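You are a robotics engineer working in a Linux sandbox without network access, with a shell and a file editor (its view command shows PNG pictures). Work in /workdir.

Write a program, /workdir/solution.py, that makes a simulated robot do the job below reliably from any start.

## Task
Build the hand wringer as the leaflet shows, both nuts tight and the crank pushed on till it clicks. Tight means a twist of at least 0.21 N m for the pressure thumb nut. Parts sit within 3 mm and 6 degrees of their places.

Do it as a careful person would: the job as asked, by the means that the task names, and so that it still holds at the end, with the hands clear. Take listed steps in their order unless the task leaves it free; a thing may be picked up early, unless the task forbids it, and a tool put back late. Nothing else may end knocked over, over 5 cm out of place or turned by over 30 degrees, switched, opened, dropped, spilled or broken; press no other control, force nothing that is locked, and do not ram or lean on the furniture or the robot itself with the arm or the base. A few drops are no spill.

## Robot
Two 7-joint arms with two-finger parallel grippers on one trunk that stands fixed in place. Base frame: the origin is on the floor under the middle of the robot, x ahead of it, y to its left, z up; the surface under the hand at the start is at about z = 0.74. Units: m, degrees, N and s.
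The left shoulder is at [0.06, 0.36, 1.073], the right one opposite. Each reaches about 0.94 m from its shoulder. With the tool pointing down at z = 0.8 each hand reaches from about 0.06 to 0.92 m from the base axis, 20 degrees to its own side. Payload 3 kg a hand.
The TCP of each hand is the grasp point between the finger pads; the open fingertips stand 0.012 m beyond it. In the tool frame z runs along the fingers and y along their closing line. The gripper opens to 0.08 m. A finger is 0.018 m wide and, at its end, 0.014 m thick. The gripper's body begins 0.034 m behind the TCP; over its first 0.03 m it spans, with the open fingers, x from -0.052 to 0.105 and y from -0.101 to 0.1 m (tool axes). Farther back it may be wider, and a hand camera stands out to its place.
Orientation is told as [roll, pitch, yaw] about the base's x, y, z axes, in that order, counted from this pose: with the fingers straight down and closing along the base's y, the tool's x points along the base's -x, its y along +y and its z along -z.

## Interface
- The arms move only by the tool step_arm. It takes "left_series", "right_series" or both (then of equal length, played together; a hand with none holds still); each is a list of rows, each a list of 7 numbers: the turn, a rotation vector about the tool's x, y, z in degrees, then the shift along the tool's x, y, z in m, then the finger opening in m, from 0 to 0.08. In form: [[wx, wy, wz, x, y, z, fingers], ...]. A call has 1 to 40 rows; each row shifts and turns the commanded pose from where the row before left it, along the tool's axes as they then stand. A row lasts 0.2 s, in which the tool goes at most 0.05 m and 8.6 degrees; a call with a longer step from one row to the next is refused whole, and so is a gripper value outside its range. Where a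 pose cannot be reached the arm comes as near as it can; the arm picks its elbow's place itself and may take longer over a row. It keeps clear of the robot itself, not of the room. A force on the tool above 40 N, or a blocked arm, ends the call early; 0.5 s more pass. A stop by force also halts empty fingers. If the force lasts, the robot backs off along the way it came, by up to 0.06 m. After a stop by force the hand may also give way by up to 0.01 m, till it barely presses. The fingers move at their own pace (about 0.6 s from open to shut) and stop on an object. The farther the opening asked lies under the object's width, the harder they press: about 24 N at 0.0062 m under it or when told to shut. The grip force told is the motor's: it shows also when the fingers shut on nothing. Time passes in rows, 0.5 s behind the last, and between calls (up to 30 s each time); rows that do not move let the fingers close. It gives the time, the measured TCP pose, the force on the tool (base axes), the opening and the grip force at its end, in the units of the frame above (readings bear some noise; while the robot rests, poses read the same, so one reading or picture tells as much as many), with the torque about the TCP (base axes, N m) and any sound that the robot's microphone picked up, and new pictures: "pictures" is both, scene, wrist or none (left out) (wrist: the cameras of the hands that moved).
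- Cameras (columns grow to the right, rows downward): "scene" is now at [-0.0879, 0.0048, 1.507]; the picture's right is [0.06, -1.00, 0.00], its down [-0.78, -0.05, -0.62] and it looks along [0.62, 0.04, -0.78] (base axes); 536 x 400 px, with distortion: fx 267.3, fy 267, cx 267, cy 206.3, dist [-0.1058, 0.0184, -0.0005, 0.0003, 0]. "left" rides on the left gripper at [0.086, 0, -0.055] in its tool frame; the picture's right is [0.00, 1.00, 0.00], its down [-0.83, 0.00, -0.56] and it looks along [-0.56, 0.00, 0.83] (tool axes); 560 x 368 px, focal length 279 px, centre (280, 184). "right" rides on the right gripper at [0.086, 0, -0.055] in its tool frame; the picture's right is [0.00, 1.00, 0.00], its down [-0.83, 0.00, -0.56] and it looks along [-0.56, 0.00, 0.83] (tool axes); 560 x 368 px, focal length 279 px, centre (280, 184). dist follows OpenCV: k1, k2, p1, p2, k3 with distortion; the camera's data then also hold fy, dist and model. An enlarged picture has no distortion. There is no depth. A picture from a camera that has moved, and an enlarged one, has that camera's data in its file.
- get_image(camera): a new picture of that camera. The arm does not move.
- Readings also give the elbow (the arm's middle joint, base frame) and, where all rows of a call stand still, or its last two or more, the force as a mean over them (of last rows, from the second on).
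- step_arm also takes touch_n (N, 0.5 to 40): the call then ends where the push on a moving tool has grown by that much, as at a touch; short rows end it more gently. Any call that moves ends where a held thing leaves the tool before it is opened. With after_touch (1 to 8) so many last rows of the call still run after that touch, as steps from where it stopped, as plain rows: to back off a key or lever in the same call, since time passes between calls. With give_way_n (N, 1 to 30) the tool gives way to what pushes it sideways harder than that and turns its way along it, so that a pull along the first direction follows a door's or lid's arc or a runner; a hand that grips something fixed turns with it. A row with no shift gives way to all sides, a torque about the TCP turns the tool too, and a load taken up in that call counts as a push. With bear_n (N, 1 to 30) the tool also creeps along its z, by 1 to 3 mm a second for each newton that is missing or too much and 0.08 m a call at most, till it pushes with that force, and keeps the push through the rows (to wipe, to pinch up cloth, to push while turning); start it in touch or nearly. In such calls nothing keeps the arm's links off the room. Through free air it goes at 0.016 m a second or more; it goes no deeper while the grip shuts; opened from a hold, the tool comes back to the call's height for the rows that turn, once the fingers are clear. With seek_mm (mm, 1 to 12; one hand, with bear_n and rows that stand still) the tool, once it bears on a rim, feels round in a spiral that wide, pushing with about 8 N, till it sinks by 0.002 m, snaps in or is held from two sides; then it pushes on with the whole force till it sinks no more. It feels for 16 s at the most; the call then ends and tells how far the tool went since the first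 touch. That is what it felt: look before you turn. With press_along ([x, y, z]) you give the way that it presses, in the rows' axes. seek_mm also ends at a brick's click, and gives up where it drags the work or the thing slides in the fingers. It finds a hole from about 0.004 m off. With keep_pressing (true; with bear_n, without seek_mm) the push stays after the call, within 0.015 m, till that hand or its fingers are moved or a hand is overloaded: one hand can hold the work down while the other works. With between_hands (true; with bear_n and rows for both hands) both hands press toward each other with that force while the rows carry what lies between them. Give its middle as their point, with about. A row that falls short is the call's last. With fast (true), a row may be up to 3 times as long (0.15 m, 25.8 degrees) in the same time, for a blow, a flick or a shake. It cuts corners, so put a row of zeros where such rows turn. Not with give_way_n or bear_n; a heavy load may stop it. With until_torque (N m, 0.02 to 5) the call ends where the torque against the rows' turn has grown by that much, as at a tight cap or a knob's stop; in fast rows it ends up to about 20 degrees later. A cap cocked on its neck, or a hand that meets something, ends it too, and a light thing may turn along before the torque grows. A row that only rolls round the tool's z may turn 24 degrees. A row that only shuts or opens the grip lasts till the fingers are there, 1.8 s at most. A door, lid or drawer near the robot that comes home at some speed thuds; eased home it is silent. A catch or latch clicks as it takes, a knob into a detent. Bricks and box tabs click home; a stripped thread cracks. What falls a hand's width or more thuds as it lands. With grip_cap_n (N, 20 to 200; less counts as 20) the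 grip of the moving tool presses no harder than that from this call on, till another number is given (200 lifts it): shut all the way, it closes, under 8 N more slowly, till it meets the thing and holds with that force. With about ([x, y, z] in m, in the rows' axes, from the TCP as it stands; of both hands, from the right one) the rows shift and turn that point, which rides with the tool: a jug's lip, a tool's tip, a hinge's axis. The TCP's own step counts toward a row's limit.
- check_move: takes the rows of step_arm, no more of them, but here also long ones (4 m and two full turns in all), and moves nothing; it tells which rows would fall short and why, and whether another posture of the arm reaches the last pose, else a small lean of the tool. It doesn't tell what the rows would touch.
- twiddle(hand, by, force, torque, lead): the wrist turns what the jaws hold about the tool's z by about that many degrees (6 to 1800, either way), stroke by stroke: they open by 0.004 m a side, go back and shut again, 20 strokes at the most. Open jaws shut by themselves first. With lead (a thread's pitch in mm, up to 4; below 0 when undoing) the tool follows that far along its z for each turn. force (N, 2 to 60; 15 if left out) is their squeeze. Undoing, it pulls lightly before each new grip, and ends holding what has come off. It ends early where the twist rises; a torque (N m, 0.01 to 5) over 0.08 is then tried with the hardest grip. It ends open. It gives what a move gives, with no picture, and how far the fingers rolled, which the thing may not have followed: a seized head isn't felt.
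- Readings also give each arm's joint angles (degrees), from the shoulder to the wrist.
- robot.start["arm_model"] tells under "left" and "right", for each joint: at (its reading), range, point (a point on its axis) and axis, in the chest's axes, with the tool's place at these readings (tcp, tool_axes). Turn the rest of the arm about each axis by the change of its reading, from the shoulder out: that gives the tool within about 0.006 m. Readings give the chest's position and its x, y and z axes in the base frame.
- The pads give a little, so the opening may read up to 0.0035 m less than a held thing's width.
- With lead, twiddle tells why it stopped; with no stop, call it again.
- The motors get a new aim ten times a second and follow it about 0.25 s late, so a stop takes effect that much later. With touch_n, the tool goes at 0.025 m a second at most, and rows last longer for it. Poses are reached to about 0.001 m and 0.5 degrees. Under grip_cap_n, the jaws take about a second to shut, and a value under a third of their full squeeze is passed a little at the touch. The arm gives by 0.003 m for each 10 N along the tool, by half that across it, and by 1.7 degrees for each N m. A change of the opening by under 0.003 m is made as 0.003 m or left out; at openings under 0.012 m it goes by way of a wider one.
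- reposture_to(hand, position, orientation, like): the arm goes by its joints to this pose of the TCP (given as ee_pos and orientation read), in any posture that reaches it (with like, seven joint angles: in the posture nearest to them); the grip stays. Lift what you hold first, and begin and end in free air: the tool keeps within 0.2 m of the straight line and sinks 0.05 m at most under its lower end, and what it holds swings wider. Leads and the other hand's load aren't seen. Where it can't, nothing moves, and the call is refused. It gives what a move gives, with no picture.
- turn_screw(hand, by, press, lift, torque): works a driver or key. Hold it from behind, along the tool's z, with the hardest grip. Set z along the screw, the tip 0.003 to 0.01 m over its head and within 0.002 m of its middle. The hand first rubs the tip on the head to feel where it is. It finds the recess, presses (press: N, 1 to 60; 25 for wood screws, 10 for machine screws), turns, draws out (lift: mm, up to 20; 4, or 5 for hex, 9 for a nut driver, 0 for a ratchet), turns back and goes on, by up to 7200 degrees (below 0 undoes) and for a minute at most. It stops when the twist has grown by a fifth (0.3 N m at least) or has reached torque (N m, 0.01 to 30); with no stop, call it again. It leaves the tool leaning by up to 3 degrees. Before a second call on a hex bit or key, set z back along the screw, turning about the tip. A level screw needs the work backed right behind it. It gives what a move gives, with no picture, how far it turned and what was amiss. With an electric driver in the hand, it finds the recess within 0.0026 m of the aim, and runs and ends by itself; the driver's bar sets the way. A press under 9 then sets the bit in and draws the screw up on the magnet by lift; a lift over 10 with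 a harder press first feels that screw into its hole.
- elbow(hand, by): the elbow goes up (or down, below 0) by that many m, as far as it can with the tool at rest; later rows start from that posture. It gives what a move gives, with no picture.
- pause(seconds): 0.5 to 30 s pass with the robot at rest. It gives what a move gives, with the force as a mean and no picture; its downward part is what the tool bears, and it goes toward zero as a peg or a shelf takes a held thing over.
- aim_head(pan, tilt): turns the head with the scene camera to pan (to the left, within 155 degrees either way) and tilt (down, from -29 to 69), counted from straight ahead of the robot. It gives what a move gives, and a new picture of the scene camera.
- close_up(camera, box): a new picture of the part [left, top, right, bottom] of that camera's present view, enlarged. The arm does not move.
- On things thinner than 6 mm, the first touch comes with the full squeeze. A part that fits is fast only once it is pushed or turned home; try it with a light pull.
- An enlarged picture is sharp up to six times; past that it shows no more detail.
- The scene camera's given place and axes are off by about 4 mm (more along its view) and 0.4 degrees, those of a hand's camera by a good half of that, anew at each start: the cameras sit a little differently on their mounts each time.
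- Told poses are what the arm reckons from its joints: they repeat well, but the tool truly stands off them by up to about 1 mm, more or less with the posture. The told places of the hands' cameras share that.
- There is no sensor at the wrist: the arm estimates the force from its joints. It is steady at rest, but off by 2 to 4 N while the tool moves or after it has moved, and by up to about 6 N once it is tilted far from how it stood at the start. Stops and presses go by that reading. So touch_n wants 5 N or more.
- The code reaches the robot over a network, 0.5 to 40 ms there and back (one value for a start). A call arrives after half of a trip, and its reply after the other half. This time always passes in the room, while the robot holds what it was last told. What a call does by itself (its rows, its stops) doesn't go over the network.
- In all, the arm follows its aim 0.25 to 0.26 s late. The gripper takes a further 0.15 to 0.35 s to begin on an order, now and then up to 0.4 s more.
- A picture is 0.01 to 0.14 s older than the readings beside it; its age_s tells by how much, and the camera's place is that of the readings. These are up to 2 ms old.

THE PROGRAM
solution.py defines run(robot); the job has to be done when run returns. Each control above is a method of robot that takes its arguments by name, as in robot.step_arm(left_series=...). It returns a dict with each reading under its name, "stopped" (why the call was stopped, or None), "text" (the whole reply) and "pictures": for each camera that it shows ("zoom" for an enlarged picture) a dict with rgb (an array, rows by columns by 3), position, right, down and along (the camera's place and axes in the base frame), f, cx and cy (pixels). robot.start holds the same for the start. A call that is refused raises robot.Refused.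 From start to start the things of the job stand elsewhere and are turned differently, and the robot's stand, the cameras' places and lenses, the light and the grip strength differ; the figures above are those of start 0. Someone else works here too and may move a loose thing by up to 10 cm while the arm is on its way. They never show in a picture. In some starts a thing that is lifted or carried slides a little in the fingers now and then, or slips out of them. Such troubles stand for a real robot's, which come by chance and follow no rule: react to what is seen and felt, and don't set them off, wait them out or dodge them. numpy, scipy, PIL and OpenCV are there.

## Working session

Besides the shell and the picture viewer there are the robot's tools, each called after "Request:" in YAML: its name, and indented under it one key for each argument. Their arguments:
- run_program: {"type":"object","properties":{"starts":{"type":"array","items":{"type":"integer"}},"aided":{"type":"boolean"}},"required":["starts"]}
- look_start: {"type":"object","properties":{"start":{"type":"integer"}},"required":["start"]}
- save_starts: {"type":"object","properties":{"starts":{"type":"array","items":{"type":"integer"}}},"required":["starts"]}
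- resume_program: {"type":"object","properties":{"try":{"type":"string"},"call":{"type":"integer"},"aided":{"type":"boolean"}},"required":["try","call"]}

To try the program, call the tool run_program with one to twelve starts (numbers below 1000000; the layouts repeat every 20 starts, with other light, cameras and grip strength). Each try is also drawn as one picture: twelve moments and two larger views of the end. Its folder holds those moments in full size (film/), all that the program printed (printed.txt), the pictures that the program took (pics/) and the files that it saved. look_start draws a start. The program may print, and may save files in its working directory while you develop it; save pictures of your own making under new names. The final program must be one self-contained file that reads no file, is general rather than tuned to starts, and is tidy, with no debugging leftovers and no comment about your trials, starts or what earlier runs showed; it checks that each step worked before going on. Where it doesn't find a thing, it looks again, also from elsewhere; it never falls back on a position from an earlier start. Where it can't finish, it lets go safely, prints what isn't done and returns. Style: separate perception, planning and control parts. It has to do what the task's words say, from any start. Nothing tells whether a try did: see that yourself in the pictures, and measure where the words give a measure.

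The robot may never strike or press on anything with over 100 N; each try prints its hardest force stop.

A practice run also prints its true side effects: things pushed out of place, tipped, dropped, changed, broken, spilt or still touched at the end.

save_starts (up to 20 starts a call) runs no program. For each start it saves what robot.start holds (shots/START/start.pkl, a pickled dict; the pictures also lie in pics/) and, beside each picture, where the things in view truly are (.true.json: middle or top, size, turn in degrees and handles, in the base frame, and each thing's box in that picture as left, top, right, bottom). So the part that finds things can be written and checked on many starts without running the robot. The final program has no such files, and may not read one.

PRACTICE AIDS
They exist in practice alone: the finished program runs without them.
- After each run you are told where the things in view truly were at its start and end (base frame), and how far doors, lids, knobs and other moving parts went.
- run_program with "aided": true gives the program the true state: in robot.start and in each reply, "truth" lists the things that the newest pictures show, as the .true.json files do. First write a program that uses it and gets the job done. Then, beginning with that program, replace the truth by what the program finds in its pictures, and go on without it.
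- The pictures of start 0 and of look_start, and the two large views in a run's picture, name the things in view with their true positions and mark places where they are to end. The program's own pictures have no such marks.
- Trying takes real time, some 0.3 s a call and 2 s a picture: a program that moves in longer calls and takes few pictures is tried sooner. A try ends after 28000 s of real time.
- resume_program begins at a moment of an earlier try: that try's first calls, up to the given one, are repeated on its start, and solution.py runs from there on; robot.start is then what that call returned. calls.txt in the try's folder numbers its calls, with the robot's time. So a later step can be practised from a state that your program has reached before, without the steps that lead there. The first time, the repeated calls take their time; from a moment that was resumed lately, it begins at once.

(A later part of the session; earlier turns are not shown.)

```bash
cd /workdir; cat src/50_control.py src/60_looking.py
```

```text
# ---------------------------------------------------------------- control

class Trouble(Exception):
    """A step did not work; the message says which."""


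class Arms:
    """The two arms with their grippers and cameras."""

    def __init__(self, robot):
        self.robot, self.reading, self.sounds = robot, robot.start, ""
        self.opening = dict.fromkeys(HANDS, WIDE_OPEN)
        self.mount, self.tint = {}, {}
        for hand in HANDS:
            picture = robot.start["pictures"][hand]
            camera = shift(picture["position"])
            camera[:3, :3] = Rotation.from_matrix(np.c_[picture["right"], picture["down"], picture["along"]]).as_matrix()
            self.mount[hand] = inverse(self.pose(hand)) @ camera
            self.tint[hand] = wood_tint(picture["rgb"].astype(np.float32))

    def pose(self, hand):
        pose = shift(self.reading[hand + "_ee_pos"])
        pose[:3, :3] = Rotation.from_euler("xyz", self.reading[hand + "_orientation"], degrees=True).as_matrix()
        return pose @ DOWN

    def width(self, hand):
        return self.reading[hand + "_width"]

    def force(self, hand):
        return np.array(self.reading[hand + "_wrist_force"])

    def note(self, reading):
        self.reading = reading
        self.sounds += "".join(line for line in reading["text"].splitlines() if "heard" in line)
        return reading["stopped"]

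    def heard_click(self):
        return "snap" in self.sounds or "click" in self.sounds

    def rows(self, hand, poses):
        moves = [inverse(before) @ after for before, after in zip([self.pose(hand), *poses], poses)]
        return [[*np.degrees(difference(move, np.eye(4))[3:]).tolist(), *move[:3, 3].tolist(), self.opening[hand]]
                for move in moves]

    def follow(self, paths, **options):
        """Plays a path of poses for each hand named; returns why it stopped early, or None."""
        length = max(map(len, paths.values()))
        series = {hand: self.rows(hand, path + path[-1:] * (length - len(path))) for hand, path in paths.items()}
        for first in range(0, length, 40):
            batch = {hand + "_series": rows[first:first + 40] for hand, rows in series.items()}
            try:
                if self.note(self.robot.step_arm(**batch, **options)):
                    return self.reading["stopped"]
            except self.robot.Refused as refusal:
                raise Trouble(f"a move was refused: {refusal}") from None
        return None

    def can_follow(self, hand, poses):
        try:
            reply = self.robot.check_move(**{hand + "_series": self.rows(hand, thinned(np.array(poses), 40))})
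        except self.robot.Refused:
            return False
        return "fall short" not in reply["text"]

    def reposture(self, hand, tool):
        """Goes to the pose by the joints, in a posture like the one at the start."""
        orientation = Rotation.from_matrix((tool @ DOWN)[:3, :3]).as_euler("xyz", degrees=True)
        try:
            self.note(self.robot.reposture_to(hand=hand, position=tool[:3, 3].tolist(), orientation=orientation.tolist(),
                                              like=list(self.robot.start[hand + "_joint angles"])))
        except self.robot.Refused as refusal:
            raise Trouble(f"the {hand} arm cannot get back: {refusal}") from None

    def grip(self, hand, opening):
        self.opening[hand] = opening
        self.follow({hand: [self.pose(hand)] * 2})

    def roll(self, hand, degrees):
        """Turns the tool about its own axis."""
        self.follow({hand: [self.pose(hand) @ turn(Z, degrees * share) for share in steps(0, 1, 20 / (abs(degrees) + 1))[1:]]})

    def screw(self, hand, degrees, squeeze, torque):
        """Turns the nut between the jaws and unwinds the open hand; returns whether the torque was reached."""
        model, before = self.robot.start["arm_model"][hand], self.reading[hand + "_joint angles"][-1]
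        lead = float(np.copysign(THREAD_PITCH, degrees))
        stop = self.note(self.robot.twiddle(hand=hand, by=degrees, force=squeeze, torque=torque, lead=lead))
        self.grip(hand, NUT_OPENING)
        sense = np.sign(np.dot(model["axis"][-1], model["tool_axes"][2]))
        self.roll(hand, sense * (before - self.reading[hand + "_joint angles"][-1]))
        return "torque" in (stop or "")

    def wring(self, hand):
        """One stroke with the hardest grip; returns how far the jaws were heaved by the nut's corners slipping past."""
        self.roll(hand, -30)
        self.grip(hand, 0.0)
        widths = [self.width(hand)]
        for _ in range(9):
            self.roll(hand, 7)
            widths.append(self.width(hand))
        self.grip(hand, NUT_OPENING)
        self.roll(hand, -33)
        return np.ptp(widths)

    def as_view(self, hand, picture):
        tool, lens = self.pose(hand), (picture["f"], picture["cx"], picture["cy"])
        blinds = [solid.placed(tool) for solid in fingers(self.width(hand))]
        return View(picture["rgb"], lens, tool @ self.mount[hand], blinds, self.tint[hand])

    def picture(self, hand):
        self.follow({hand: [self.pose(hand)]}, pictures="wrist")
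        return self.reading["pictures"][hand]

    def view(self, hand):
        return self.as_view(hand, self.picture(hand))

    def close_view(self, hand, wide, points, margin):
        """An enlarged picture of where the points show in the wide view."""
        pixels = np.clip(wide.project(points), 0, wide.extent)
        span = np.ptp(pixels, axis=0) + 2 * margin * wide.pixels_per_metre(points.mean(0))
        size = wide.extent * np.clip(np.max(span / wide.extent), 0.25, 1)
        corner = np.clip((pixels.min(0) + pixels.max(0) - size) / 2, 0, wide.extent - size)
        window = np.round(np.r_[corner, corner + size]).astype(int).tolist()
        return self.as_view(hand, self.robot.close_up(camera=hand, box=window)["pictures"]["zoom"])

    def mosaic(self, hand):
        """The whole view at twice the detail, pieced together from four enlarged pictures."""
        plain = self.picture(hand)
        height, width = (size // 2 for size in plain["rgb"].shape[:2])

        def tile(left, top):
            rgb = self.robot.close_up(camera=hand, box=[left, top, left + width, top + height])["pictures"]["zoom"]["rgb"]
            rgb = cv2.resize(rgb, (2 * width, 2 * height))
            return rgb * (plain["rgb"][top:top + height, left:left + width].mean((0, 1)) / rgb.mean((0, 1)))

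        rgb = np.vstack([np.hstack([tile(left, top) for left in (0, width)]) for top in (0, height)]).astype(np.float32)
        self.tint[hand] = wood_tint(rgb)
        return self.as_view(hand, {**plain, "rgb": rgb, **{key: 2 * plain[key] for key in ("f", "cx", "cy")}})


@dataclass(eq=False)
class Hold:
    """A thing in a hand. The tool's pose in the thing's frame was gripped at first and is grasp now."""
    hand: str
    thing: Thing
    gripped: np.ndarray
    grasp: np.ndarray
    width: float
    origin: np.ndarray

    def stance(self, tool):
        return Stance(self.hand, Grasp(self.grasp, self.width), tool, 0, 0)

    def load(self):
        return apply(inverse(self.grasp), self.thing.shape.points)

    def has_slid(self):
        return distance(self.grasp, self.gripped) > 9 * MM or angle(self.grasp, self.gripped) > 14


class Mover:
    """Moves the hands about the scene and keeps track of what they hold."""

    def __init__(self, arms, reach, scene):
        self.arms, self.reach, self.scene, self.hold = arms, reach, scene, None

    def obstacles(self):
        return obstacles_in(self.scene, self.hold and self.hold.thing)

    def path(self, hand, corners, pace=1.0):
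        ends = zip([self.arms.pose(hand), *corners], corners)
        return [pose for start, goal in ends for pose in self.reach[hand].line(start, goal, pace)]

    def can_visit(self, hand, goals):
        """Whether the arm can go to these poses in turn, each time over the things between them."""
        obstacles = self.obstacles()
        corners = [c for start, goal in zip([self.arms.pose(hand), *goals], goals) for c in obstacles.detour(start, goal)]
        self.park(other_hand(hand))
        return self.arms.can_follow(hand, self.path(hand, corners, 3))

    def play(self, paths, **options):
        stop, hold = self.arms.follow(paths, **options), self.hold
        if hold:
            hold.thing.pose = self.arms.pose(hold.hand) @ inverse(hold.grasp)
            if self.arms.width(hold.hand) < max(hold.width - 5 * MM, 0.4 * hold.width) or "left the tool" in (stop or ""):
                self.let_go(hold.width + 6 * MM)
                self.scene.lose(hold.thing)
                raise Trouble(f"the {hold.thing.shape.name} left the fingers")
        return stop

    def glide(self, hand, *corners, pace=1.0):
        """Straight moves through free air."""
        stop = self.play({hand: self.path(hand, corners, pace)})
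        if stop:
            raise Trouble(f"the {hand} arm was stopped: {stop}")

    def travel(self, hand, goal):
        """Goes up, over everything and down to the goal, with the other hand out of the way."""
        self.park(other_hand(hand))
        self.go(hand, goal)

    def go(self, hand, goal):
        load = self.hold.load() if self.hold and self.hold.hand == hand else None
        *corners, _ = self.obstacles().detour(self.arms.pose(hand), goal, load)
        if corners and np.linalg.norm((corners[-1] - goal)[:2, 3]) < MM:
            self.glide(hand, *corners)
            self.make_sure(hand, corners[-1])
            corners = []
        self.glide(hand, *corners, goal)
        self.make_sure(hand, goal)

    def make_sure(self, hand, goal):
        def arrived():
            return distance(self.arms.pose(hand), goal) < 6 * MM and angle(self.arms.pose(hand), goal) < 3

        if not arrived() and distance(self.arms.pose(hand), goal) < 0.03:
            self.glide(hand, goal, pace=0.5)
        if not arrived():
            raise Trouble(f"the {hand} arm fell short")

    def park(self, hand):
        if distance(self.arms.pose(hand), PARKED[hand]) > 0.03:
            try:
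                self.go(hand, PARKED[hand])
            except Trouble:
                if self.arms.pose(hand)[2, 3] < TABLE_Z + 0.2:
                    self.rise(hand, TABLE_Z + 0.22 - self.arms.pose(hand)[2, 3])
                self.arms.reposture(hand, PARKED[hand])

    def go_both(self, goals):
        obstacles = self.obstacles()
        stop = self.play({hand: self.path(hand, obstacles.detour(self.arms.pose(hand), goal)) for hand, goal in goals.items()})
        if stop:
            raise Trouble(f"the arms were stopped: {stop}")

    def creep(self, hand, goal, stride, touch=10, start=None):
        """Goes slowly along the line from start to the goal; returns whether something was touched on the way."""
        start = self.arms.pose(hand) if start is None else start
        way = difference(goal, start)
        count = int(max(distance(goal, start) / stride, angle(goal, start) / 2)) + 1
        return bool(self.play({hand: [nudged(start, way * (k + 1) / count) for k in range(count)]}, touch_n=touch))

    def push_till_click(self, hand, way, most):
        """Pushes along the way with at most that force, then eases off; returns whether a click was heard."""
        def advance(length):
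            self.play({hand: [shift(length * way) @ self.arms.pose(hand)]})
            return (resting - self.arms.force(hand)) @ way

        resting, force = self.arms.force(hand), 0.0
        for _ in range(20):
            if force < most and not self.arms.heard_click():
                force = advance(1.5 * MM)
        advance(-max(0.0, force) * 0.3 * MM)
        return self.arms.heard_click()

    def take(self, stance, thing):
        """Lowers the open hand round the thing and grips it."""
        hand, tool = stance.hand, stance.tool
        touched = self.creep(hand, backed_off(tool, 0.015), 5 * MM, start=backed_off(tool, 0.05))
        touched = touched or self.creep(hand, tool, 3 * MM, start=backed_off(tool, 0.015))
        if touched and distance(self.arms.pose(hand), tool) > 3 * MM:
            self.scene.bumps.append(tool)
            raise Trouble(f"the fingers met something on the way to the {thing.shape.name}")
        self.arms.grip(hand, 0.0)
        if abs(self.arms.width(hand) - stance.grasp.width + MM) > 3 * MM:
            self.arms.grip(hand, stance.opening)
            self.scene.mistakes.append(replace(thing))
            raise Trouble(f"the fingers did not close on the {thing.shape.name}")
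        miss = difference(inverse(tool) @ self.arms.pose(hand), np.eye(4))
        gripped = stance.grasp.pose @ nudged(np.eye(4), miss * [1, 0, 1, 0, 1, 0])
        self.hold = Hold(hand, thing, gripped, gripped, self.arms.width(hand), thing.pose)

    def let_go(self, opening):
        hold, self.hold = self.hold, None
        self.arms.grip(hold.hand, opening)

    def rise(self, hand, length):
        self.glide(hand, backed_off(self.arms.pose(hand), length), pace=0.6)

    def lay_down(self, pose, opening):
        """Sets the held thing down by touch and lets go of it."""
        hand, tool = self.hold.hand, pose @ self.hold.grasp
        self.travel(hand, raised(tool, 0.04))
        self.creep(hand, raised(tool, 8 * MM), 5 * MM, 8)
        if self.arms.pose(hand)[2, 3] < tool[2, 3] + 10 * MM:
            self.creep(hand, raised(tool, -1.5 * MM), 2 * MM, 7)
        if self.arms.pose(hand)[2, 3] > tool[2, 3] + 7 * MM:
            self.scene.ground.block(pose[:2, 3])
            raise Trouble(f"something lies where the {self.hold.thing.shape.name} was to be put down")
        self.let_go(opening)
        self.rise(hand, 0.04)


# ---------------------------------------------------------------- looking

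# Rounds of survey stations: the cameras' x, the left one's y, the right one's y, their height and slant.
SURVEYS = (((0.42, 0.3, -0.2, 1.22, 12), (0.5, 0.3, -0.2, 1.22, 33)),
           ((0.3, 0.45, -0.05, 1.18, 28), (0.3, 0.1, -0.4, 1.18, 28)),
           ((0.52, 0.45, -0.05, 1.16, 5), (0.52, 0.12, -0.38, 1.16, 5)))
SEEN, FEW_EDGES = 0.45, 60


@dataclass(eq=False)
class Sight:
    """An enlarged and a wide view from one pose of the tool."""
    tool: np.ndarray
    close: View
    wide: View


class Lookout:
    """Moves the hand cameras about and keeps the scene up to date."""

    def __init__(self, mover, planner):
        self.mover, self.planner, self.arms, self.scene = mover, planner, mover.arms, mover.scene
        self.rounds = itertools.cycle(SURVEYS)

    def survey(self):
        """Pictures of the whole table as pairs of hand and view, each time from other places."""
        views = []
        self.arms.opening = dict.fromkeys(HANDS, WIDE_OPEN)
        for x, *sides, height, slant in next(self.rounds):
            self.mover.go_both({hand: viewing_pose([x, y, height], 0, slant) for hand, y in zip(HANDS, sides)})
            views += [(hand, self.arms.mosaic(hand)) for hand in HANDS]
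        return views

    def get_bearings(self):
        """Finds the bed, calibrates both cameras on it and then finds the parts."""
        for _ in SURVEYS:
            pictures = self.survey()
            if self.scene.find_workplace([view for _, view in pictures]):
                break
        else:
            raise Trouble("the bed was not found")
        corrections = {hand: self.calibrate(hand) for hand in HANDS}
        for hand, view in pictures:
            view.remount(corrections[hand])
        views = [view for _, view in pictures]
        self.scene.ground = Ground(views)
        self.scene.update(views)

    def go_and_look(self, thing, hands, slant, like=None, apart_from=()):
        """Takes a camera to a good view of the thing and looks; returns None if none gets there."""
        options = self.planner.viewpoints(thing, self.scene.cover(thing), self.mover.obstacles(), hands, slant, like)
        options = sorted(itertools.islice(options, 40 if apart_from else 8),
                         key=lambda option: -min([70] + [angle(option[1], pose) for pose in apart_from]))
        for hand, tool in options[:8]:
            if self.mover.can_visit(hand, [tool]):
                self.arms.opening[hand] = WIDE_OPEN
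                self.mover.travel(hand, tool)
                return self.look(hand, thing.points(), 0.022)
        return None

    def look(self, hand, points, margin):
        wide = self.arms.view(hand)
        return Sight(self.arms.pose(hand), self.arms.close_view(hand, wide, points, margin), wide)

    def calibrate(self, hand):
        """Corrects the camera's mount from three different views of the bed; returns the correction."""
        sights = []
        for slant in (35, 15, 35, 25, 25):
            sight = self.go_and_look(self.scene.bed, [hand], slant, apart_from=[sight.tool for sight in sights])
            sights += [sight] if sight and self.find_bed([sight.wide], 6) else []
            result = len(sights) > 2 and hand_eye([sight.wide for sight in sights], standing(self.scene.bed.pose))
            if result:
                correction, self.scene.bed.pose = result
                self.arms.mount[hand] = self.arms.mount[hand] @ correction
                return correction
        raise Trouble(f"the {hand} camera's pictures of the bed do not agree")

    def find_bed(self, views, spread=2.0, others=()):
        """Fits the bed anew, searching the widest view if it has been moved; returns whether it was seen."""
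        bed, parts = self.scene.bed, solids_of(thing for thing in self.scene.assembly() if thing is not self.scene.bed)
        start = standing(bed.pose)
        fit = track(views[::-1], BED, start, (spread, spread, spread / 2.5), (0.15, 0.15, 1), others=[*parts, *others])
        if fit.count < FEW_EDGES:
            return False
        if fit.support < SEEN:
            poses = [turned(start, Z, yaw) for yaw in range(-45, 46, 3)]
            shifts = grid(steps(-0.12, 0.12, 4 * MM), steps(-0.12, 0.12, 4 * MM), [0])
            for _, pose in scan(views[-1], BED, poses, shifts, 4 * MM, 0.5, others)[:3]:
                cover = [solid.placed(pose @ inverse(bed.pose)) for solid in parts]
                moved = track(views[-1:], BED, pose, (3, 3, 1), (0.15, 0.15, 1.5), others=[*cover, *others])
                if moved.count > 2 * FEW_EDGES and moved.support > max(fit.support, SEEN + 0.15):
                    fit = moved
        if fit.support >= SEEN:
            self.scene.move_bed(fit.pose)
        return fit.support >= SEEN

    def search(self):
        views = [view for _, view in self.survey()]
        self.scene.update(views)
        return views

    def retrieve(self, lost, places):
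        """Looks for a lost thing all over the table, then closely at the places given and wherever its colour shows."""
        scene, shape = self.scene, lost.shape
        for _ in SURVEYS:
            views = self.search()
            for thing in scene.loose(shape):
                if thing.quality < SURE and not self.examine(thing):
                    scene.things.remove(thing)
            for guess in [Thing(shape, place) for place in places] + scene.hunches(views, lost)[:3]:
                if shape in scene.missing(scene.things) and self.examine(guess):
                    scene.things.append(guess)
            if shape not in scene.missing(scene.things):
                return
        scene.mistakes.clear()
        raise Trouble(f"the {shape.name} was not found")

    def examine(self, thing, pick=None):
        """Measures a loose thing from close by, following it if it has been moved; returns whether it was found."""
        shape, scene, others = thing.shape, self.scene, self.scene.besides(thing)
        for _ in range(3):
            sight = self.go_and_look(thing, [pick.hand] if pick else HANDS, 32, pick and pick.tool)
            sight = sight or self.go_and_look(thing, HANDS, 45)
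            if sight is None:
                break
            found = recognise(sight.close, thing, scene.ground, scene.cover(thing))
            if found.quality > CLEAR + min(0.2, scene.doubt(found) / 2):
                if found.shape is not shape:
                    scene.mistakes.append(replace(thing))
                thing.shape, thing.pose, thing.quality = found.shape, found.pose, found.quality
                return True
            nearby = pick_out(sightings([sight.wide], shape, 1, scene.ground, others), {shape: 1}, others)
            nearby = [other for other in nearby if other.quality - scene.doubt(other) > CLEAR]
            nearby += [guess for guess in scene.hunches([sight.wide], thing) if distance(guess.pose, thing.pose) < 0.07]
            scene.mistakes.append(replace(thing))
            if not nearby or distance(nearby[0].pose, thing.pose) < 8 * MM:
                break
            thing.pose, pick = nearby[0].pose, None
        return False

    def inspect(self, thing, pick=None):
        shape = thing.shape
        if not self.examine(thing, pick):
            self.scene.lose(thing)
            raise Trouble(f"the {shape.name} is not where it was seen")
        if thing.shape is not shape:
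            raise Trouble(f"a {thing.shape.name} was taken for a {shape.name}")

    def confirm(self, hand, thing):
        """A last look at the thing from just above it."""
        close = self.look(hand, thing.points(), 0.012).close
        tilt = 0.3 if levelled(thing.shape, thing.pose) is not None else 2
        fit = track([close], thing.shape, thing.pose, (2, 2, 2 * tilt), (tilt, tilt, 2.5), others=self.scene.cover(thing))
        if fit.support < SEEN:
            raise Trouble(f"the {thing.shape.name} is no longer under the hand")
        thing.pose = fit.pose

    def measure_hold(self, hold, sight=None):
        """Finds how the thing sits between the fingers."""
        sight = sight or self.look(hold.hand, hold.thing.points(), 0.012)
        shape = SQUEEZED.get(hold.thing.shape, hold.thing.shape)
        tool, pitch = sight.tool, 8 if shape.size < 0.1 else 3
        fit = track([sight.close], shape, tool @ inverse(hold.grasp), (4, 1.3, 4), (0.5, pitch, 0.5), tool)
        if fit.support < SEEN + 0.15:
            wider = track([sight.wide], shape, tool @ inverse(hold.grasp), (10, 1.3, 10), (1, 3 * pitch, 1), tool)
            wider = track([sight.close], shape, wider.pose, (2, 1.3, 2), (1, 3, 1), tool)
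            fit = wider if wider.support > fit.support + 0.08 else fit
        if fit.support < SEEN:
            raise Trouble(f"the {shape.name} does not show between the fingers")
        hold.thing.pose = tempered(sight.close, shape, fit.pose, tool @ inverse(hold.gripped), tool[:3, 1])
        hold.grasp = inverse(hold.thing.pose) @ tool

    def measure_seated(self, seat, thing, sight):
        """Fits the thing near its seat; returns its offset along and about the bed's axes, or None."""
        self.find_bed([sight.close, sight.wide])
        bed, cover = self.scene.bed.pose, self.scene.cover(thing)
        ideal = seat.shape.nearest_twin(bed @ seat.pose, thing.pose)
        frame = moved_to(bed, ideal[:3, 3])
        starts = [frame @ perch @ inverse(frame) @ ideal for perch in seat.perches()]
        fits = [track([sight.close], seat.shape, start, (1.2, 1.2, 3), (1, 1, 1), bed, cover) for start in starts]
        fit = max(fits, key=lambda fit: fit.support + 0.08 * (fit is fits[0]))
        if fit.support < SEEN:
            return None
        thing.pose = fit.pose if seat.shape is TRAY else over(ideal, fit.pose, sight.close.eye)
        return difference(inverse(bed) @ thing.pose, inverse(bed) @ ideal)

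    def check(self, seat):
        """The part's offset from its seat, or None if it is not there; bad news is checked from other places."""
        thing, hand = seat.part, min(HANDS, key=lambda hand: distance(self.arms.pose(hand), seat.part.pose))
        visited, like, results = [], self.arms.pose(hand), []
        for slant in (55, 40, 30, 60, 45):
            sight = self.go_and_look(thing, HANDS if visited else [hand], slant, like, visited)
            offset = sight and self.measure_seated(seat, thing, sight)
            if offset is not None:
                results.append((offset, thing.pose))
                if seat.accepts(offset):
                    return offset
            if len(results) > 2:
                break
            visited.append(sight.tool if sight else like)
        offset, thing.pose = min(results, key=lambda result: np.linalg.norm(result[0][:3]), default=(None, thing.pose))
        return offset
```

```bash
cd /workdir; cat src/70_job.py; cat dev/dbg.py dev/inject.py dev/t_rec.py dev/ed.py
```

```text
# ---------------------------------------------------------------- the job

ATTEMPTS = 14
NUT_TORQUE, LIGHT_SQUEEZE, HARD_SQUEEZE = 0.24, 15, 40
HANDLE_PUSH, HUB_PUSH = 15, 28
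PRESSED, STOPS = -1.5 * MM, {CRANK: 4 * MM, NUT: 6 * MM}
# Offsets (mm) for the tries at a seat: in the plane of the fingers, and along their closing line.
SEARCH = (0, 0), (0, 0), (1.5, 0), (-1.5, 0), (0, 1.5), (0, -1.5), (3, 0), (-3, 0)


class Insertion:
    """Brings the held part into its seat. Depths tell how far it still has to go."""

    def __init__(self, lookout, seat, end):
        self.lookout, self.mover, self.arms, self.scene = lookout, lookout.mover, lookout.arms, lookout.scene
        self.seat, self.hold, self.hand = seat, lookout.mover.hold, end.hand
        self.goal = inverse(standing(self.scene.bed.pose)) @ end.pose

    @property
    def way_out(self):
        return self.scene.bed.pose[:3, :3] @ self.seat.way_out

    @property
    def depth(self):
        return (self.hold.thing.pose - self.scene.bed.pose @ self.goal)[:3, 3] @ self.way_out

    def tool_at(self, depth):
        return shift(depth * self.way_out) @ self.scene.bed.pose @ self.goal @ self.hold.grasp

    def straight_to(self, depth):
        return shift((depth - self.depth) * self.way_out) @ self.arms.pose(self.hand)

    def line_up(self):
        """Measures the held part and the bed in the same pictures; returns whether the bed showed."""
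        entry = apply(self.scene.bed.pose @ shift(self.seat.lead * self.seat.way_out) @ self.goal, self.seat.shape.points)
        sight = self.lookout.look(self.hand, np.vstack([self.hold.thing.points(), entry]), 0.008)
        self.lookout.measure_hold(self.hold, sight)
        if self.hold.has_slid():
            raise Trouble(f"the {self.seat.shape.name} has slid in the fingers")
        return self.lookout.find_bed([sight.close, sight.wide], others=self.hold.thing.solids())

    def peek(self):
        """Finds the bed from both sides, past a part that hides it."""
        above, obstacles, seen = self.arms.pose(self.hand), self.mover.obstacles(), []
        for side in (-1, 1):
            tools = [raised(above @ shift(side * length * Y), 0.03) for length in (0.13, 0.1)]
            tool = next((tool for tool in tools if obstacles.clearance(self.hand, tool, WIDE_OPEN) > 0.015
                         and self.mover.can_visit(self.hand, [tool])), None)
            if tool is not None:
                self.mover.travel(self.hand, tool)
                sight = self.lookout.look(self.hand, self.scene.bed.points(), 0.01)
                if self.lookout.find_bed([sight.close, sight.wide], others=self.hold.thing.solids()):
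                    seen.append(self.scene.bed.pose)
        if not seen:
            raise Trouble("the bed does not show under the hand")
        self.scene.move_bed(nudged(seen[0], difference(seen[-1], seen[0]) / 2))

    def feed(self, depth, stride, aside=None):
        """Creeps to the depth, going on after a touch as long as that gains ground; returns how much is left."""
        start, goal = self.arms.pose(self.hand), self.straight_to(depth)
        if aside is not None:
            start, goal = (shift(aside) @ self.tool_at(d) for d in (self.depth, depth))
        touched, before = self.mover.creep(self.hand, goal, stride, 8, start), self.seat.lead - 2 * MM
        while touched and max(depth, 0) + MM < self.depth < before - 1.5 * MM:
            before = self.depth
            touched = self.mover.creep(self.hand, self.straight_to(depth), stride, 10)
        left = self.depth - max(depth, 0)
        return left if touched or left > 3 * MM else 0.0

    def sink(self):
        """Lowers the caught part; a block that passes a roller's shoulder is kept a little outward."""
        seat, stance = self.seat, self.hold.stance(self.tool_at(0))
        depth = STOPS.get(seat.shape) or Planner.release_height(seat, stance, self.mover.obstacles()) or PRESSED
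        outward = 0.6 * MM * np.sign(seat.pose[0, 3]) * self.scene.bed.pose[:3, 0]
        return self.feed(depth, (4 if depth > 0.01 else 2) * MM, outward if seat.shape in (MIDDLE, UPPER) else None)

    def back_out(self):
        self.mover.glide(self.hand, self.straight_to(self.seat.lead + 0.02), pace=0.3)

    def enter(self):
        """Feeds the part in until its seat has caught it, and on to where it can be let go."""
        seat, lead = self.seat, self.seat.lead
        over_rods = 0 if seat.shape is CRANK else (TALL_ROD + 45) * MM - self.goal[2, 3]
        height = max(lead + 0.025, over_rods)
        self.mover.travel(self.hand, self.tool_at(height))
        if not self.line_up():
            self.peek()
            self.mover.travel(self.hand, self.tool_at(height))
        for offsets in SEARCH:
            self.mover.glide(self.hand, self.tool_at(lead + 0.02), pace=0.5)
            self.line_up()
            across = self.tool_at(0)[:3, 1]
            aside = MM * np.array(offsets) @ [np.cross(self.way_out, across), across]
            self.mover.glide(self.hand, *(shift(aside) @ self.tool_at(lead + gap) for gap in (0.012, 0.006)), pace=0.2)
            if self.feed(seat.catch, 2 * MM, aside) < MM and self.sink() < 0.01:
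                return
            self.back_out()
        raise Trouble(f"the {seat.shape.name} does not go into its place")


class Builder:
    """Takes the leaflet's steps in their order and checks each."""

    def __init__(self, robot):
        self.arms, self.scene, self.planner = Arms(robot), Scene(), Planner(robot.start["chest position"])
        self.mover = Mover(self.arms, self.planner.reach, self.scene)
        self.lookout = Lookout(self.mover, self.planner)
        self.steps = make_steps()
        self.seats = [seat for step in self.steps for seat in step]
        self.fast = set()  # the seats of the nuts that are tight and of the crank once it has clicked

    def build(self):
        self.lookout.get_bearings()
        if self.scene.missing(self.scene.things):
            self.lookout.search()
        self.scene.bed.pose = self.planner.crank_end(self.seats, self.scene)
        for step in self.steps:
            self.complete(step)

    def is_done(self, seat):
        return seat.part is not None and (seat.shape not in (NUT, CRANK) or seat in self.fast)

    def complete(self, step):
        trouble = Trouble(f"the {step[0].shape.name} could not be brought to its place")
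        for _ in range(ATTEMPTS * len(step)):
            try:
                self.advance(step)
            except Trouble as error:
                trouble = error
                with contextlib.suppress(Trouble):
                    self.recover()
            if all(map(self.is_done, step)):
                return
        raise trouble

    def advance(self, step):
        """Does the next thing that the step needs."""
        scene, shape, strays = self.scene, step[0].shape, self.scene.strays()
        empty = [seat for seat in step if seat.part is None]
        if not empty:
            seat = next(seat for seat in step if not self.is_done(seat))
            return self.tighten(seat) if shape is NUT else self.push_home(seat)
        if scene.lost or not scene.loose(shape):
            return self.retrieve(scene.lost.pop() if scene.lost else Thing(shape, scene.bed.pose), empty)
        if strays and strays[0].shape is not shape:
            return self.set_aside(strays[0])
        seat, thing, pick = self.planner.assign(empty, strays[:1] or scene.loose(shape), scene)
        self.lookout.inspect(thing, pick)
        bed, obstacles = scene.bed.pose, obstacles_in(scene, thing)
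        way = self.first_feasible(self.planner.to_seat(thing.pose, seat, bed, obstacles))
        if way:
            return self.fit(thing, seat, *way)
        blocker = self.planner.blocker(thing, scene)
        if blocker:
            return self.set_aside(blocker)
        return self.relay(thing, self.planner.by_table(thing, seat, bed, scene.ground, obstacles))

    def retrieve(self, lost, seats):
        """Finds a lost thing again. If it was lost over one of the seats, it may have dropped in."""
        bed, seats = self.scene.bed, [seat for seat in seats if seat.shape is lost.shape]
        places = [bed.pose @ seat.pose for seat in seats]
        self.lookout.retrieve(lost, [place for place in places if np.linalg.norm((place - lost.pose)[:2, 3]) < 0.1])
        for seat, thing in itertools.product(seats, self.scene.loose(lost.shape)):
            if seat.has_caught(inverse(bed.pose) @ thing.pose):
                self.install(thing, seat)
                return self.verify(seat)

    def first_feasible(self, ways):
        """The first of the ways that the arm itself says it can follow."""
        barred = []
        for _, pick, end in itertools.takewhile(lambda _: len(barred) < 20, ways):
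            if not any(pick.resembles(stance) or end.resembles(stance) for stance in barred):
                if self.mover.can_visit(pick.hand, [pick.tool, end.tool]):
                    return pick, end
                barred.append(end if self.mover.can_visit(pick.hand, [pick.tool]) else pick)
        return None

    def reach_for(self, thing, pick):
        approach = inverse(thing.pose) @ pick.tool
        self.arms.opening[pick.hand] = pick.opening
        self.mover.travel(pick.hand, backed_off(pick.tool, 0.055))
        self.lookout.confirm(pick.hand, thing)
        self.mover.take(replace(pick, tool=thing.pose @ approach), thing)

    def pick_up(self, thing, pick):
        self.reach_for(thing, pick)
        self.mover.rise(pick.hand, 0.03)
        if pick.grasp.width > THIN_WALL:
            self.lookout.measure_hold(self.mover.hold)

    def relay(self, thing, ways):
        """Lays the thing down elsewhere."""
        way = self.first_feasible(ways)
        if not way:
            raise Trouble(f"no grasp takes the {thing.shape.name} where it has to go")
        pick, end = way
        self.pick_up(thing, pick)
        self.mover.lay_down(end.pose, end.opening)

    def set_aside(self, thing):
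        self.lookout.inspect(thing)
        obstacles = obstacles_in(self.scene, thing)
        picks = list(self.planner.free_picks(thing.shape, thing.pose, obstacles))
        self.relay(thing, self.planner.to_open(thing, picks, self.scene.ground, obstacles))

    def fit(self, thing, seat, pick, end):
        self.pick_up(thing, pick)
        insertion, self.arms.sounds = Insertion(self.lookout, seat, end), ""
        insertion.enter()
        if seat.shape is CRANK and self.mover.push_till_click(end.hand, -insertion.way_out, HANDLE_PUSH):
            self.fast.add(seat)
        self.mover.let_go(end.opening)
        self.install(thing, seat)
        self.mover.rise(end.hand, 0.05)
        self.verify(seat)

    def install(self, thing, seat):
        seat.part = thing
        self.scene.fix(thing)
        if seat.shape not in (CRANK, NUT):
            thing.pose = seat.shape.nearest_twin(self.scene.bed.pose @ seat.pose, thing.pose)

    def verify(self, seat):
        """Checks a stacked part. A roller is centred, so that its shoulders pass between the blocks."""
        if seat.shape in (CRANK, NUT):
            return
        offset = self.lookout.check(seat)
        for _ in range(4):
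            if offset is None:
                break
            roller = next((other.part for other in self.seats[::-1] if other.shape in ROLLERS and other.part), None)
            if seat.is_propped(offset):
                high_end = seat.pose[0, 3] or offset[0] - 0.08 * offset[4]
                self.slide(roller, -1.3 * MM * np.sign(high_end))
            elif seat.shape in ROLLERS and abs(offset[0]) > 0.9 * MM and offset[2] < 10 * MM:
                self.slide(roller, -0.85 * offset[0])
            else:
                break
            offset = self.lookout.check(seat)
        if offset is None or not seat.accepts(offset):
            self.give_up(seat, offset is not None)

    def give_up(self, seat, seen):
        """Counts the seat's part as loose again."""
        seat.part.fixed = False
        if not seen:
            self.scene.lose(seat.part)
        seat.part = None
        raise Trouble(f"the {seat.shape.name} does not sit in its place")

    def slide(self, roller, length):
        """Shifts a roller along the bed in its bearings."""
        obstacles = obstacles_in(self.scene, roller)
        picks = self.planner.picks(roller.shape, roller.pose, 30)
        way = self.first_feasible(self.planner.pairs(picks, picks, obstacles))
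        if way:
            pick = way[0]
            self.reach_for(roller, pick)
            self.mover.hold = None
            goal = shift(length * self.scene.bed.pose[:3, 0]) @ self.arms.pose(pick.hand)
            for _ in range(3):
                short = (goal - self.arms.pose(pick.hand))[:3, 3] @ self.scene.bed.pose[:3, 0]
                if short * np.sign(length) > 0.25 * MM:
                    self.mover.play({pick.hand: [shift(short * self.scene.bed.pose[:3, 0]) @ self.arms.pose(pick.hand)]})
            self.arms.grip(pick.hand, pick.opening)
            self.mover.rise(pick.hand, 0.05)

    def tighten(self, seat):
        """Turns the nut until it resists at the foot of its thread; that loosens the other one."""
        nut, obstacles = seat.part, obstacles_in(self.scene, seat.part)
        hand, tool = next(((hand, tool) for hand, tool in self.planner.at_nut(nut.pose, obstacles)[:8]
                           if self.mover.can_visit(hand, [tool])), (None, None))
        if hand is None:
            raise Trouble("no hand reaches the thumb nut")
        resists, heights = False, []
        for _ in range(8):
            self.arms.opening[hand] = NUT_OPENING
            self.mover.travel(hand, moved_to(tool, nut.pose[:3, 3] + 0.055 * Z))
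            offset = self.lookout.measure_seated(seat, nut, self.lookout.look(hand, nut.points(), 0.02))
            offset = self.lookout.check(seat) if offset is None else offset
            if offset is None or np.linalg.norm(offset[:2]) > 3 * MM:
                self.give_up(seat, False)
            heights.append(offset[2])
            if resists and offset[2] < 3 * MM:
                self.fast = {seat} if heights[0] - heights[-1] > 1.5 * MM else self.fast | {seat}
                return
            goal = moved_to(tool, (self.scene.bed.pose @ raised(seat.pose, offset[2] + 9 * MM))[:3, 3])
            self.mover.travel(hand, raised(goal, 0.04))
            self.mover.creep(hand, goal, 4 * MM)
            if resists:
                self.arms.screw(hand, -400, LIGHT_SQUEEZE, 1.0)
            resists = self.run_down(hand, offset[2] + resists * THREAD_PITCH * MM)
            self.mover.rise(hand, 0.035)
        raise Trouble("the thumb nut does not get tight")

    def run_down(self, hand, height):
        """Turns the nut in the jaws down from that height; returns whether it then withstands the hardest grip."""
        if height > 6 * MM:
            felt = self.arms.screw(hand, 900, LIGHT_SQUEEZE, NUT_TORQUE)
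        else:
            felt = self.arms.screw(hand, 360 * min(5, max(0.0, height) / MM / THREAD_PITCH + 1), HARD_SQUEEZE, NUT_TORQUE)
        return all(self.arms.wring(hand) > (0.25 if felt else 0.45) * MM for _ in range(3))

    def push_home(self, seat):
        """Pushes the crank, which sits on its shaft, straight on with the fingertips."""
        stances = self.planner.at_hub(seat, self.scene.bed.pose, obstacles_in(self.scene, seat.part))
        stance = next((stance for stance in stances if self.mover.can_visit(stance.hand, [stance.tool])), None)
        if stance is None:
            raise Trouble("no hand reaches the crank's hub")
        hand, way_out = stance.hand, self.scene.bed.pose[:3, :3] @ seat.way_out
        before = shift(seat.lead * way_out) @ stance.tool
        self.arms.opening[hand], self.arms.sounds = 0.0, ""
        self.mover.travel(hand, before)
        touched = self.mover.creep(hand, shift(-5 * MM * way_out) @ stance.tool, 2 * MM, 6)
        if touched and self.mover.push_till_click(hand, -way_out, HUB_PUSH):
            self.fast.add(seat)
        self.mover.glide(hand, before, pace=0.3)
        self.mover.rise(hand, 0.05)
        if not touched:
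            self.give_up(seat, False)
        if seat not in self.fast:
            raise Trouble("the crank does not click")

    def put_back(self):
        """Lays the held thing down where it came from or, failing that, in the open."""
        hold, obstacles = self.mover.hold, self.mover.obstacles()
        shape, opening = hold.thing.shape, min(hold.width + 0.012, WIDE_OPEN)
        pick = hold.stance(self.arms.pose(hold.hand))
        ways = self.planner.to_open(replace(hold.thing, pose=hold.origin), [pick], self.scene.ground, obstacles)
        lay_low = apply(hold.origin, shape.points)[:, 2].min() < TABLE_Z + 0.016
        fits = obstacles.clearance(hold.hand, hold.origin @ hold.grasp, opening) > 0
        poses = itertools.chain([hold.origin] * bool(lay_low and fits), (end.pose for _, _, end in ways), [hold.origin])
        for pose in itertools.islice(poses, 4):
            try:
                return self.mover.hold and self.mover.lay_down(pose, opening)
            except Trouble:
                continue
        if self.mover.hold:
            self.mover.let_go(opening)
            self.scene.lose(hold.thing)

    def recover(self):
        """Empties the hands and brings the arms back to their sides."""
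        if self.mover.hold:
            self.put_back()
        for hand in sorted(HANDS, key=lambda hand: -distance(self.arms.pose(hand), PARKED[hand])):
            self.mover.park(hand)
            with contextlib.suppress(Trouble):
                self.arms.reposture(hand, PARKED[hand])


def run(robot):
    builder = Builder(robot)
    try:
        builder.build()
    except (Trouble, robot.Refused) as trouble:
        undone = ", ".join(seat.shape.name for seat in builder.seats if not builder.is_done(seat))
        print(f"Stopped: {trouble}. Not done: {undone}.")
    try:
        builder.recover()
    except (Trouble, robot.Refused) as trouble:
        print(f"The hands could not be drawn clear: {trouble}.")

# ======== DEBUG
import pickle, time, traceback, sys
np.set_printoptions(precision=2, suppress=True, linewidth=200)
def mmdeg(d): return np.r_[d[:3]*1e3, np.degrees(d[3:])]
_LOG = open('log.txt', 'w', buffering=1); _N = [0]; _B = [None]; _CALLS=[0]
def log(*a): print(f'[{_CALLS[0]} t{_B[0].arms.reading["time"]:.0f} c{time.process_time():.0f}]', *a, file=_LOG)
def _pack(v): return dict(png=cv2.imencode('.webp', np.clip(v.rgb, 0, 255).astype(np.uint8), [cv2.IMWRITE_WEBP_QUALITY, 95])[1], lens=(v.f, *(v.centre + .5)), camera=v.camera, blinds=[(s.pose, s.half) for s in v.blinds], tint=v.tint)
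def _sol(ss): return [(s.pose, s.half, s.round) for s in ss]
def keep(name, views, **extra):
    _N[0] += 1
    pickle.dump(dict(views=[_pack(v) for v in views], **extra), open(f'k{_N[0]:03d}_{name}.pkl', 'wb'))
    return f'k{_N[0]:03d}'
def short(shape): return shape.name.split()[0][:3] + shape.name.split()[-1][:2]
_track = track
_LAST = [None]
def track(views, shape, pose, shifts_mm, turns_degrees, frame=np.eye(4), others=()):
    fit = _track(views, shape, pose, shifts_mm, turns_degrees, frame, others)
    who = sys._getframe(1).f_code.co_name
    if who not in ('measure_seated', 'recognise', '<listcomp>'):
        k = keep(who + '_' + short(shape), views, shape=shape.name, prior=pose, pose=fit.pose, spreads=(shifts_mm, turns_degrees), frame=frame, others=_sol(others))
        log(' ', k, who, short(shape), f's={fit.support:.2f} n={fit.count}', mmdeg(difference(inverse(frame) @ fit.pose, inverse(frame) @ pose)))
    elif who == 'measure_seated' and (_LAST[0] is None or fit.support > _LAST[0].support): _LAST[0] = fit
    return fit
_recognise = recognise
def recognise(view, thing, ground, others):
    r = _recognise(view, thing, ground, others)
    k = keep('recognise_' + short(thing.shape), [view], shape=r.shape.name, prior=thing.pose, pose=r.pose, others=_sol(others), was=thing.shape.name)
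    log(' ', k, 'recognise', short(thing.shape), '->', short(r.shape), f'q={r.quality:.2f}', r.pose[:3, 3] * 1e3, 'd', mmdeg(difference(r.pose, r.shape.nearest_twin(thing.pose, r.pose))), 'flat' if levelled(r.shape, r.pose) is not None else 'LEAN')
    return r
def wrap(cls, name, before=None, after=None):
    f = getattr(cls, name)
    def g(self, *a, **k):
        if before: before(self, *a, **k)
        try: r = f(self, *a, **k)
        except Trouble as e:
            if not getattr(e, 'told', 0): e.told = 1; log('TROUBLE in', name, ':', e)
            raise
        if after: after(self, r, *a, **k)
        return r
    setattr(cls, name, g)
def _ms(self, r, seat, thing, sight):
    k = keep('seated_' + short(seat.shape), [sight.close], shape=seat.shape.name, prior=self.scene.bed.pose @ seat.pose, pose=thing.pose, others=_sol(self.scene.cover(thing)), bed=self.scene.bed.pose)
    log(' ', k, 'SEATED', short(seat.shape), f'end {np.sign(seat.pose[0, 3]):.0f} s={_LAST[0].support:.2f}', None if r is None else mmdeg(r)); _LAST[0] = None
wrap(Lookout, 'measure_seated', after=_ms)
wrap(Lookout, 'calibrate', after=lambda s, r, h: log('mount', h, mmdeg(difference(r, np.eye(4))), 'bed', s.scene.bed.pose[:3, 3] * 1e3, round(heading(s.scene.bed.pose[:3, 0]), 2)))
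def _upd(s, r, views):
    k = keep('survey', views, things=[(t.shape.name, t.pose, t.quality, t.fixed) for t in s.things])
    log(k, 'stock', ' '.join(f'{short(t.shape)}:{t.quality:.2f}' for t in s.things if not t.fixed), 'missing', [short(x) for x in s.missing(s.things)])
wrap(Scene, 'update', after=_upd)
def _way(s, r, ways):
    if not r: return log('NOWAY', sys._getframe(2).f_code.co_name)
    p, e = r; R = s.planner.reach[p.hand]
    log('WAY', sys._getframe(2).f_code.co_name, p.hand, 'pick', p.tool[:3, 3], f'yaw {R.wrist(p.tool)[0]:.0f} lean {lean_of(p.tool):.0f} open {p.opening:.3f} w {p.grasp.width:.3f} cost {p.cost:.1f}', 'end', e.tool[:3, 3], f'yaw {R.wrist(e.tool)[0]:.0f} lean {lean_of(e.tool):.0f} open {e.opening:.3f} cost {e.cost:.1f}')
wrap(Builder, 'first_feasible', after=_way)
wrap(Builder, 'slide', before=lambda s, r, l: log('SLIDE', short(r.shape), round(l * 1e3, 2)))
wrap(Builder, 'set_aside', before=lambda s, t: log('ASIDE', short(t.shape)))
wrap(Insertion, 'back_out', before=lambda s: log('MISS', short(s.seat.shape), f'depth {s.depth * 1e3:.1f} lead {s.seat.lead * 1e3:.0f}'))
wrap(Insertion, 'feed', after=lambda s, r, d, *a: log('  feed', short(s.seat.shape), round(r * 1e3, 1), f'to {d * 1e3:.1f} at {s.depth * 1e3:.1f}', 'off', mmdeg(difference(inverse(s.scene.bed.pose) @ s.arms.pose(s.hand), inverse(s.scene.bed.pose) @ s.tool_at(s.depth)))))
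wrap(Mover, 'push_till_click', after=lambda s, r, h, w, m: log('CLICK' if r else 'NOCLICK', m, s.arms.force(h), apply(inverse(s.scene.bed.pose), s.arms.pose(h)[:3, 3]) * 1e3))
wrap(Lookout, 'measure_hold', after=lambda s, r, h, *a: log('    held', mmdeg(difference(inverse(h.grasp), inverse(h.gripped)))))
wrap(Builder, 'retrieve', before=lambda s, l, e: log('RETRIEVE', short(l.shape), l.pose[:3, 3] * 1e3))
wrap(Lookout, 'examine', after=lambda s, r, t, *a: r or log('NOTTHERE', short(t.shape), t.pose[:3, 3] * 1e3))
wrap(Builder, 'advance'); wrap(Builder, 'recover', before=lambda s: log('recover', s.mover.hold and short(s.mover.hold.thing.shape)))
wrap(Mover, 'lay_down'); wrap(Lookout, 'get_bearings')
def _wrist(s, hand):
    m = s.robot.start['arm_model'][hand]; q = s.reading[hand + '_joint angles']; T = np.eye(4)
    for i in range(5): T = T @ shift(m['point'][i]) @ turn(unit(np.array(m['axis'][i])), q[i] - m['at'][i]) @ shift(-np.array(m['point'][i]))
    return (apply(T, np.array(m['point'][5])) + s.robot.start['chest position'] - wrist_centre(hand, s.pose(hand))) * 1e3
wrap(Arms, 'grip', after=lambda s, r, h, o: lean_of(s.pose(h)) > 18 and log('  wrist', h, round(lean_of(s.pose(h))), _wrist(s, h).round(), s.reading[h + '_joint angles']))
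wrap(Mover, 'take', after=lambda s, r, st, t: log('  grip force', s.arms.reading[st.hand + '_finger_force'], 'w', s.arms.width(st.hand)))
def _creep(s, r, hand, goal, *a, **k): log('  creep', 'TOUCH' if r else 'free', mmdeg(difference(s.arms.pose(hand), goal)), 'F', np.array(s.arms.reading[hand + '_wrist_force']), 'w', s.arms.width(hand))
wrap(Mover, 'creep', after=_creep)
def _fol(s, r, paths, **k):
    if r and 'touch_n' not in k: log('  STOP', r)
    for line in s.reading['text'].splitlines():
        if 'heard' in line or 'short' in line: log('  TEXT', line[:200])
wrap(Arms, 'follow', after=_fol)
wrap(Arms, 'can_follow', after=lambda s, r, h, p: r or log('  cannot follow', h, p[-1][:3, 3]))
_TW = []
def _noted(s, r, reading):
    if 'fingers rolled' in reading: log('SCREW', reading['stopped'], reading.get('fingers rolled'), reading.get('strokes'), [l for l in reading['text'].splitlines() if 'heard' in l])
wrap(Arms, 'note', after=_noted)
wrap(Arms, 'roll', after=lambda s, r, h, d: _TW.append(s.reading[h + '_torque'][2]))
wrap(Arms, 'wring', before=lambda s, h: _TW.clear(), after=lambda s, r, h: log('WRING', round(r * 1e3, 2), 'T', np.array(_TW), s.pose(h)[:3, 3] * 1e3))
class _Count:
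    def __init__(self, robot): self._r = robot; self.start = robot.start; self.Refused = robot.Refused
    def __getattr__(self, n):
        f = getattr(self._r, n)
        def g(**k):
            _CALLS[0] += 1
            return f(**k)
        return g
_init = Builder.__init__
def _newinit(self, robot): _init(self, robot); _B[0] = self
Builder.__init__ = _newinit
def _state(b):
    return dict(things=[(t.shape.name, t.pose, t.quality, t.fixed) for t in b.scene.things], mount=b.arms.mount, tint=b.arms.tint, opening=dict(b.arms.opening),
                ground=(b.scene.ground.table, b.scene.ground.bare.astype(np.float16), _sol(b.scene.ground.boards)), tight=[s in b.fast for s in b.seats], parts=[s.part and b.scene.things.index(s.part) for s in b.seats])
def _save(b, *a): pickle.dump(_state(b), open(f'state{_CALLS[0]:04d}.pkl', 'wb'))
wrap(Builder, 'advance', before=_save)
UPTO = 99
_steps = make_steps
def make_steps(): return _steps()[:UPTO]
_run = run
def run(robot):
    try: _run(_Count(robot))
    except Exception: log(traceback.format_exc()); print(traceback.format_exc()[-600:])
    import resource; log('END'); print('cpu', round(time.process_time()), 'MB', resource.getrusage(0).ru_maxrss // 1024, 'misses', sum('MISS' in l for l in open('log.txt')), 'troubles', sum('TROUBLE' in l for l in open('log.txt')))

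# ======== injected drops
_rng = np.random.default_rng(int(abs(np.sum(_SEED if '_SEED' in globals() else time.time() * 1e3))) % 2 ** 31)
DROP_P = {}
_ARMED = [None]
def _arm(s, r, st, t):
    _ARMED[0] = None
    if _rng.random() < DROP_P.get(t.shape, 0.3 if t.shape.size < 0.1 else 0.15):
        _ARMED[0] = int(_rng.integers(1, 4)) if _rng.random() < 0.45 else int(_rng.integers(4, 16))
wrap(Mover, 'take', after=_arm)
_follow0 = Arms.follow
def _follow_drop(self, paths, **k):
    hold = _B[0].mover.hold
    if hold and _ARMED[0] and not k and hold.hand in paths and len(paths[hold.hand]) > 4:
        path, n = paths[hold.hand], _ARMED[0]
        if n + 3 >= len(path): _ARMED[0] = max(1, n - len(path))
        else:
            _ARMED[0] = None
            rows = self.rows(hold.hand, path[:n + 3])
            for row in rows[n:]: row[6] = hold.width + 0.004
            self.note(self.robot.step_arm(**{hold.hand + '_series': rows}))
            log('INJECT', short(hold.thing.shape), n, len(path), path[n + 1][:3, 3] * 1e3, [l for l in self.reading['text'].splitlines() if 'heard' in l])
            return 'the held thing left the tool'
    return _follow0(self, paths, **k)
Arms.follow = _follow_drop
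def _truth(s, r, reading):
    for t in reading.get('truth') or []: _TRUTH.append(t)
_TRUTH = []
def _tell(s, r, lost, seats=None):
    seen = {}
    for t in _TRUTH[-60:]:
        if t['name'].split()[-2:] == lost.shape.name.split()[-2:] and (lost.shape not in BLOCKS or t['name'] == lost.shape.name) or t['name'] == lost.shape.name: seen[tuple(np.round(t['centre'], 3))] = (t.get('yaw'), t.get('tilt'))
    log('  TRUTH', {tuple(float(x) for x in k): v for k, v in seen.items()})
wrap(Arms, 'note', after=_truth)
wrap(Lookout, 'search', after=lambda s, r: _LOST and _tell(s, r, _LOST[-1]))
_LOST = []
wrap(Lookout, 'retrieve', before=lambda s, l, p: _LOST.append(l))
# t_rec.py run [k[+k]...] : recognise again on kept views
exec(open('/workdir/dev/st.py').read())
_a=sys.argv; sys.argv=_a[:1]; __name__='x'; exec(open('/workdir/dev/kshow.py').read().split('\n',2)[2]); sys.argv=_a
run=sys.argv[1]; sc,_,_=load_state(run,sorted(glob.glob(f'/workdir/runs/{run}/state*'))[0][-8:-4])
ks=sys.argv[2:] or [os.path.basename(f)[1:4] for f in sorted(glob.glob(f'/workdir/runs/{run}/k*_recognise*'))]
ims=[]
for k in ks:
    ds=[kload(run,x) for x in k.split('+')]; d=ds[-1]; t0=time.time(); views=[v for x in ds for v in x['views']]
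    if os.environ.get('BAR'): d['others']+=sc.loose(BAR)[0].solids()
    r=recognise(views,Thing(SH[d['was']],d['prior']),sc.ground,d['others'])
    print(k,d['was'][:9],'->',r.shape.name[:9],f'q={r.quality:.2f} cl={clutter(views[-1],r.shape,r.pose,d["others"]):.2f}',r.pose[:3,3]*1e3,'old d',round(distance(r.pose,d['pose'])*1e3,1),f'{time.time()-t0:.1f}s',flush=True)
    im=overlay(views[-1],[(r.shape,r.pose)],zoom=0.8,crop=False,others=d['others']); cv2.putText(im,f'{k} {r.quality:.2f}',(5,18),0,0.6,(0,0,255),2); ims.append(im)
sheet(ims[:12],'/tmp/k.png')
def sub(p,a,b,cnt=1):
    p=F(p); s=open(p).read(); assert a in s,(p,a); open(p,'w').write(s.replace(a,b,cnt))
def between(p,a,b,new):
    p=F(p); s=open(p).read(); i=s.index(a); j=s.index(b,i) if b else len(s); open(p,'w').write(s[:i]+new+s[j:])
def F(p):
    import glob
    return glob.glob(f'/workdir/src/{p:02d}_*')[0] if isinstance(p,int) else p
```

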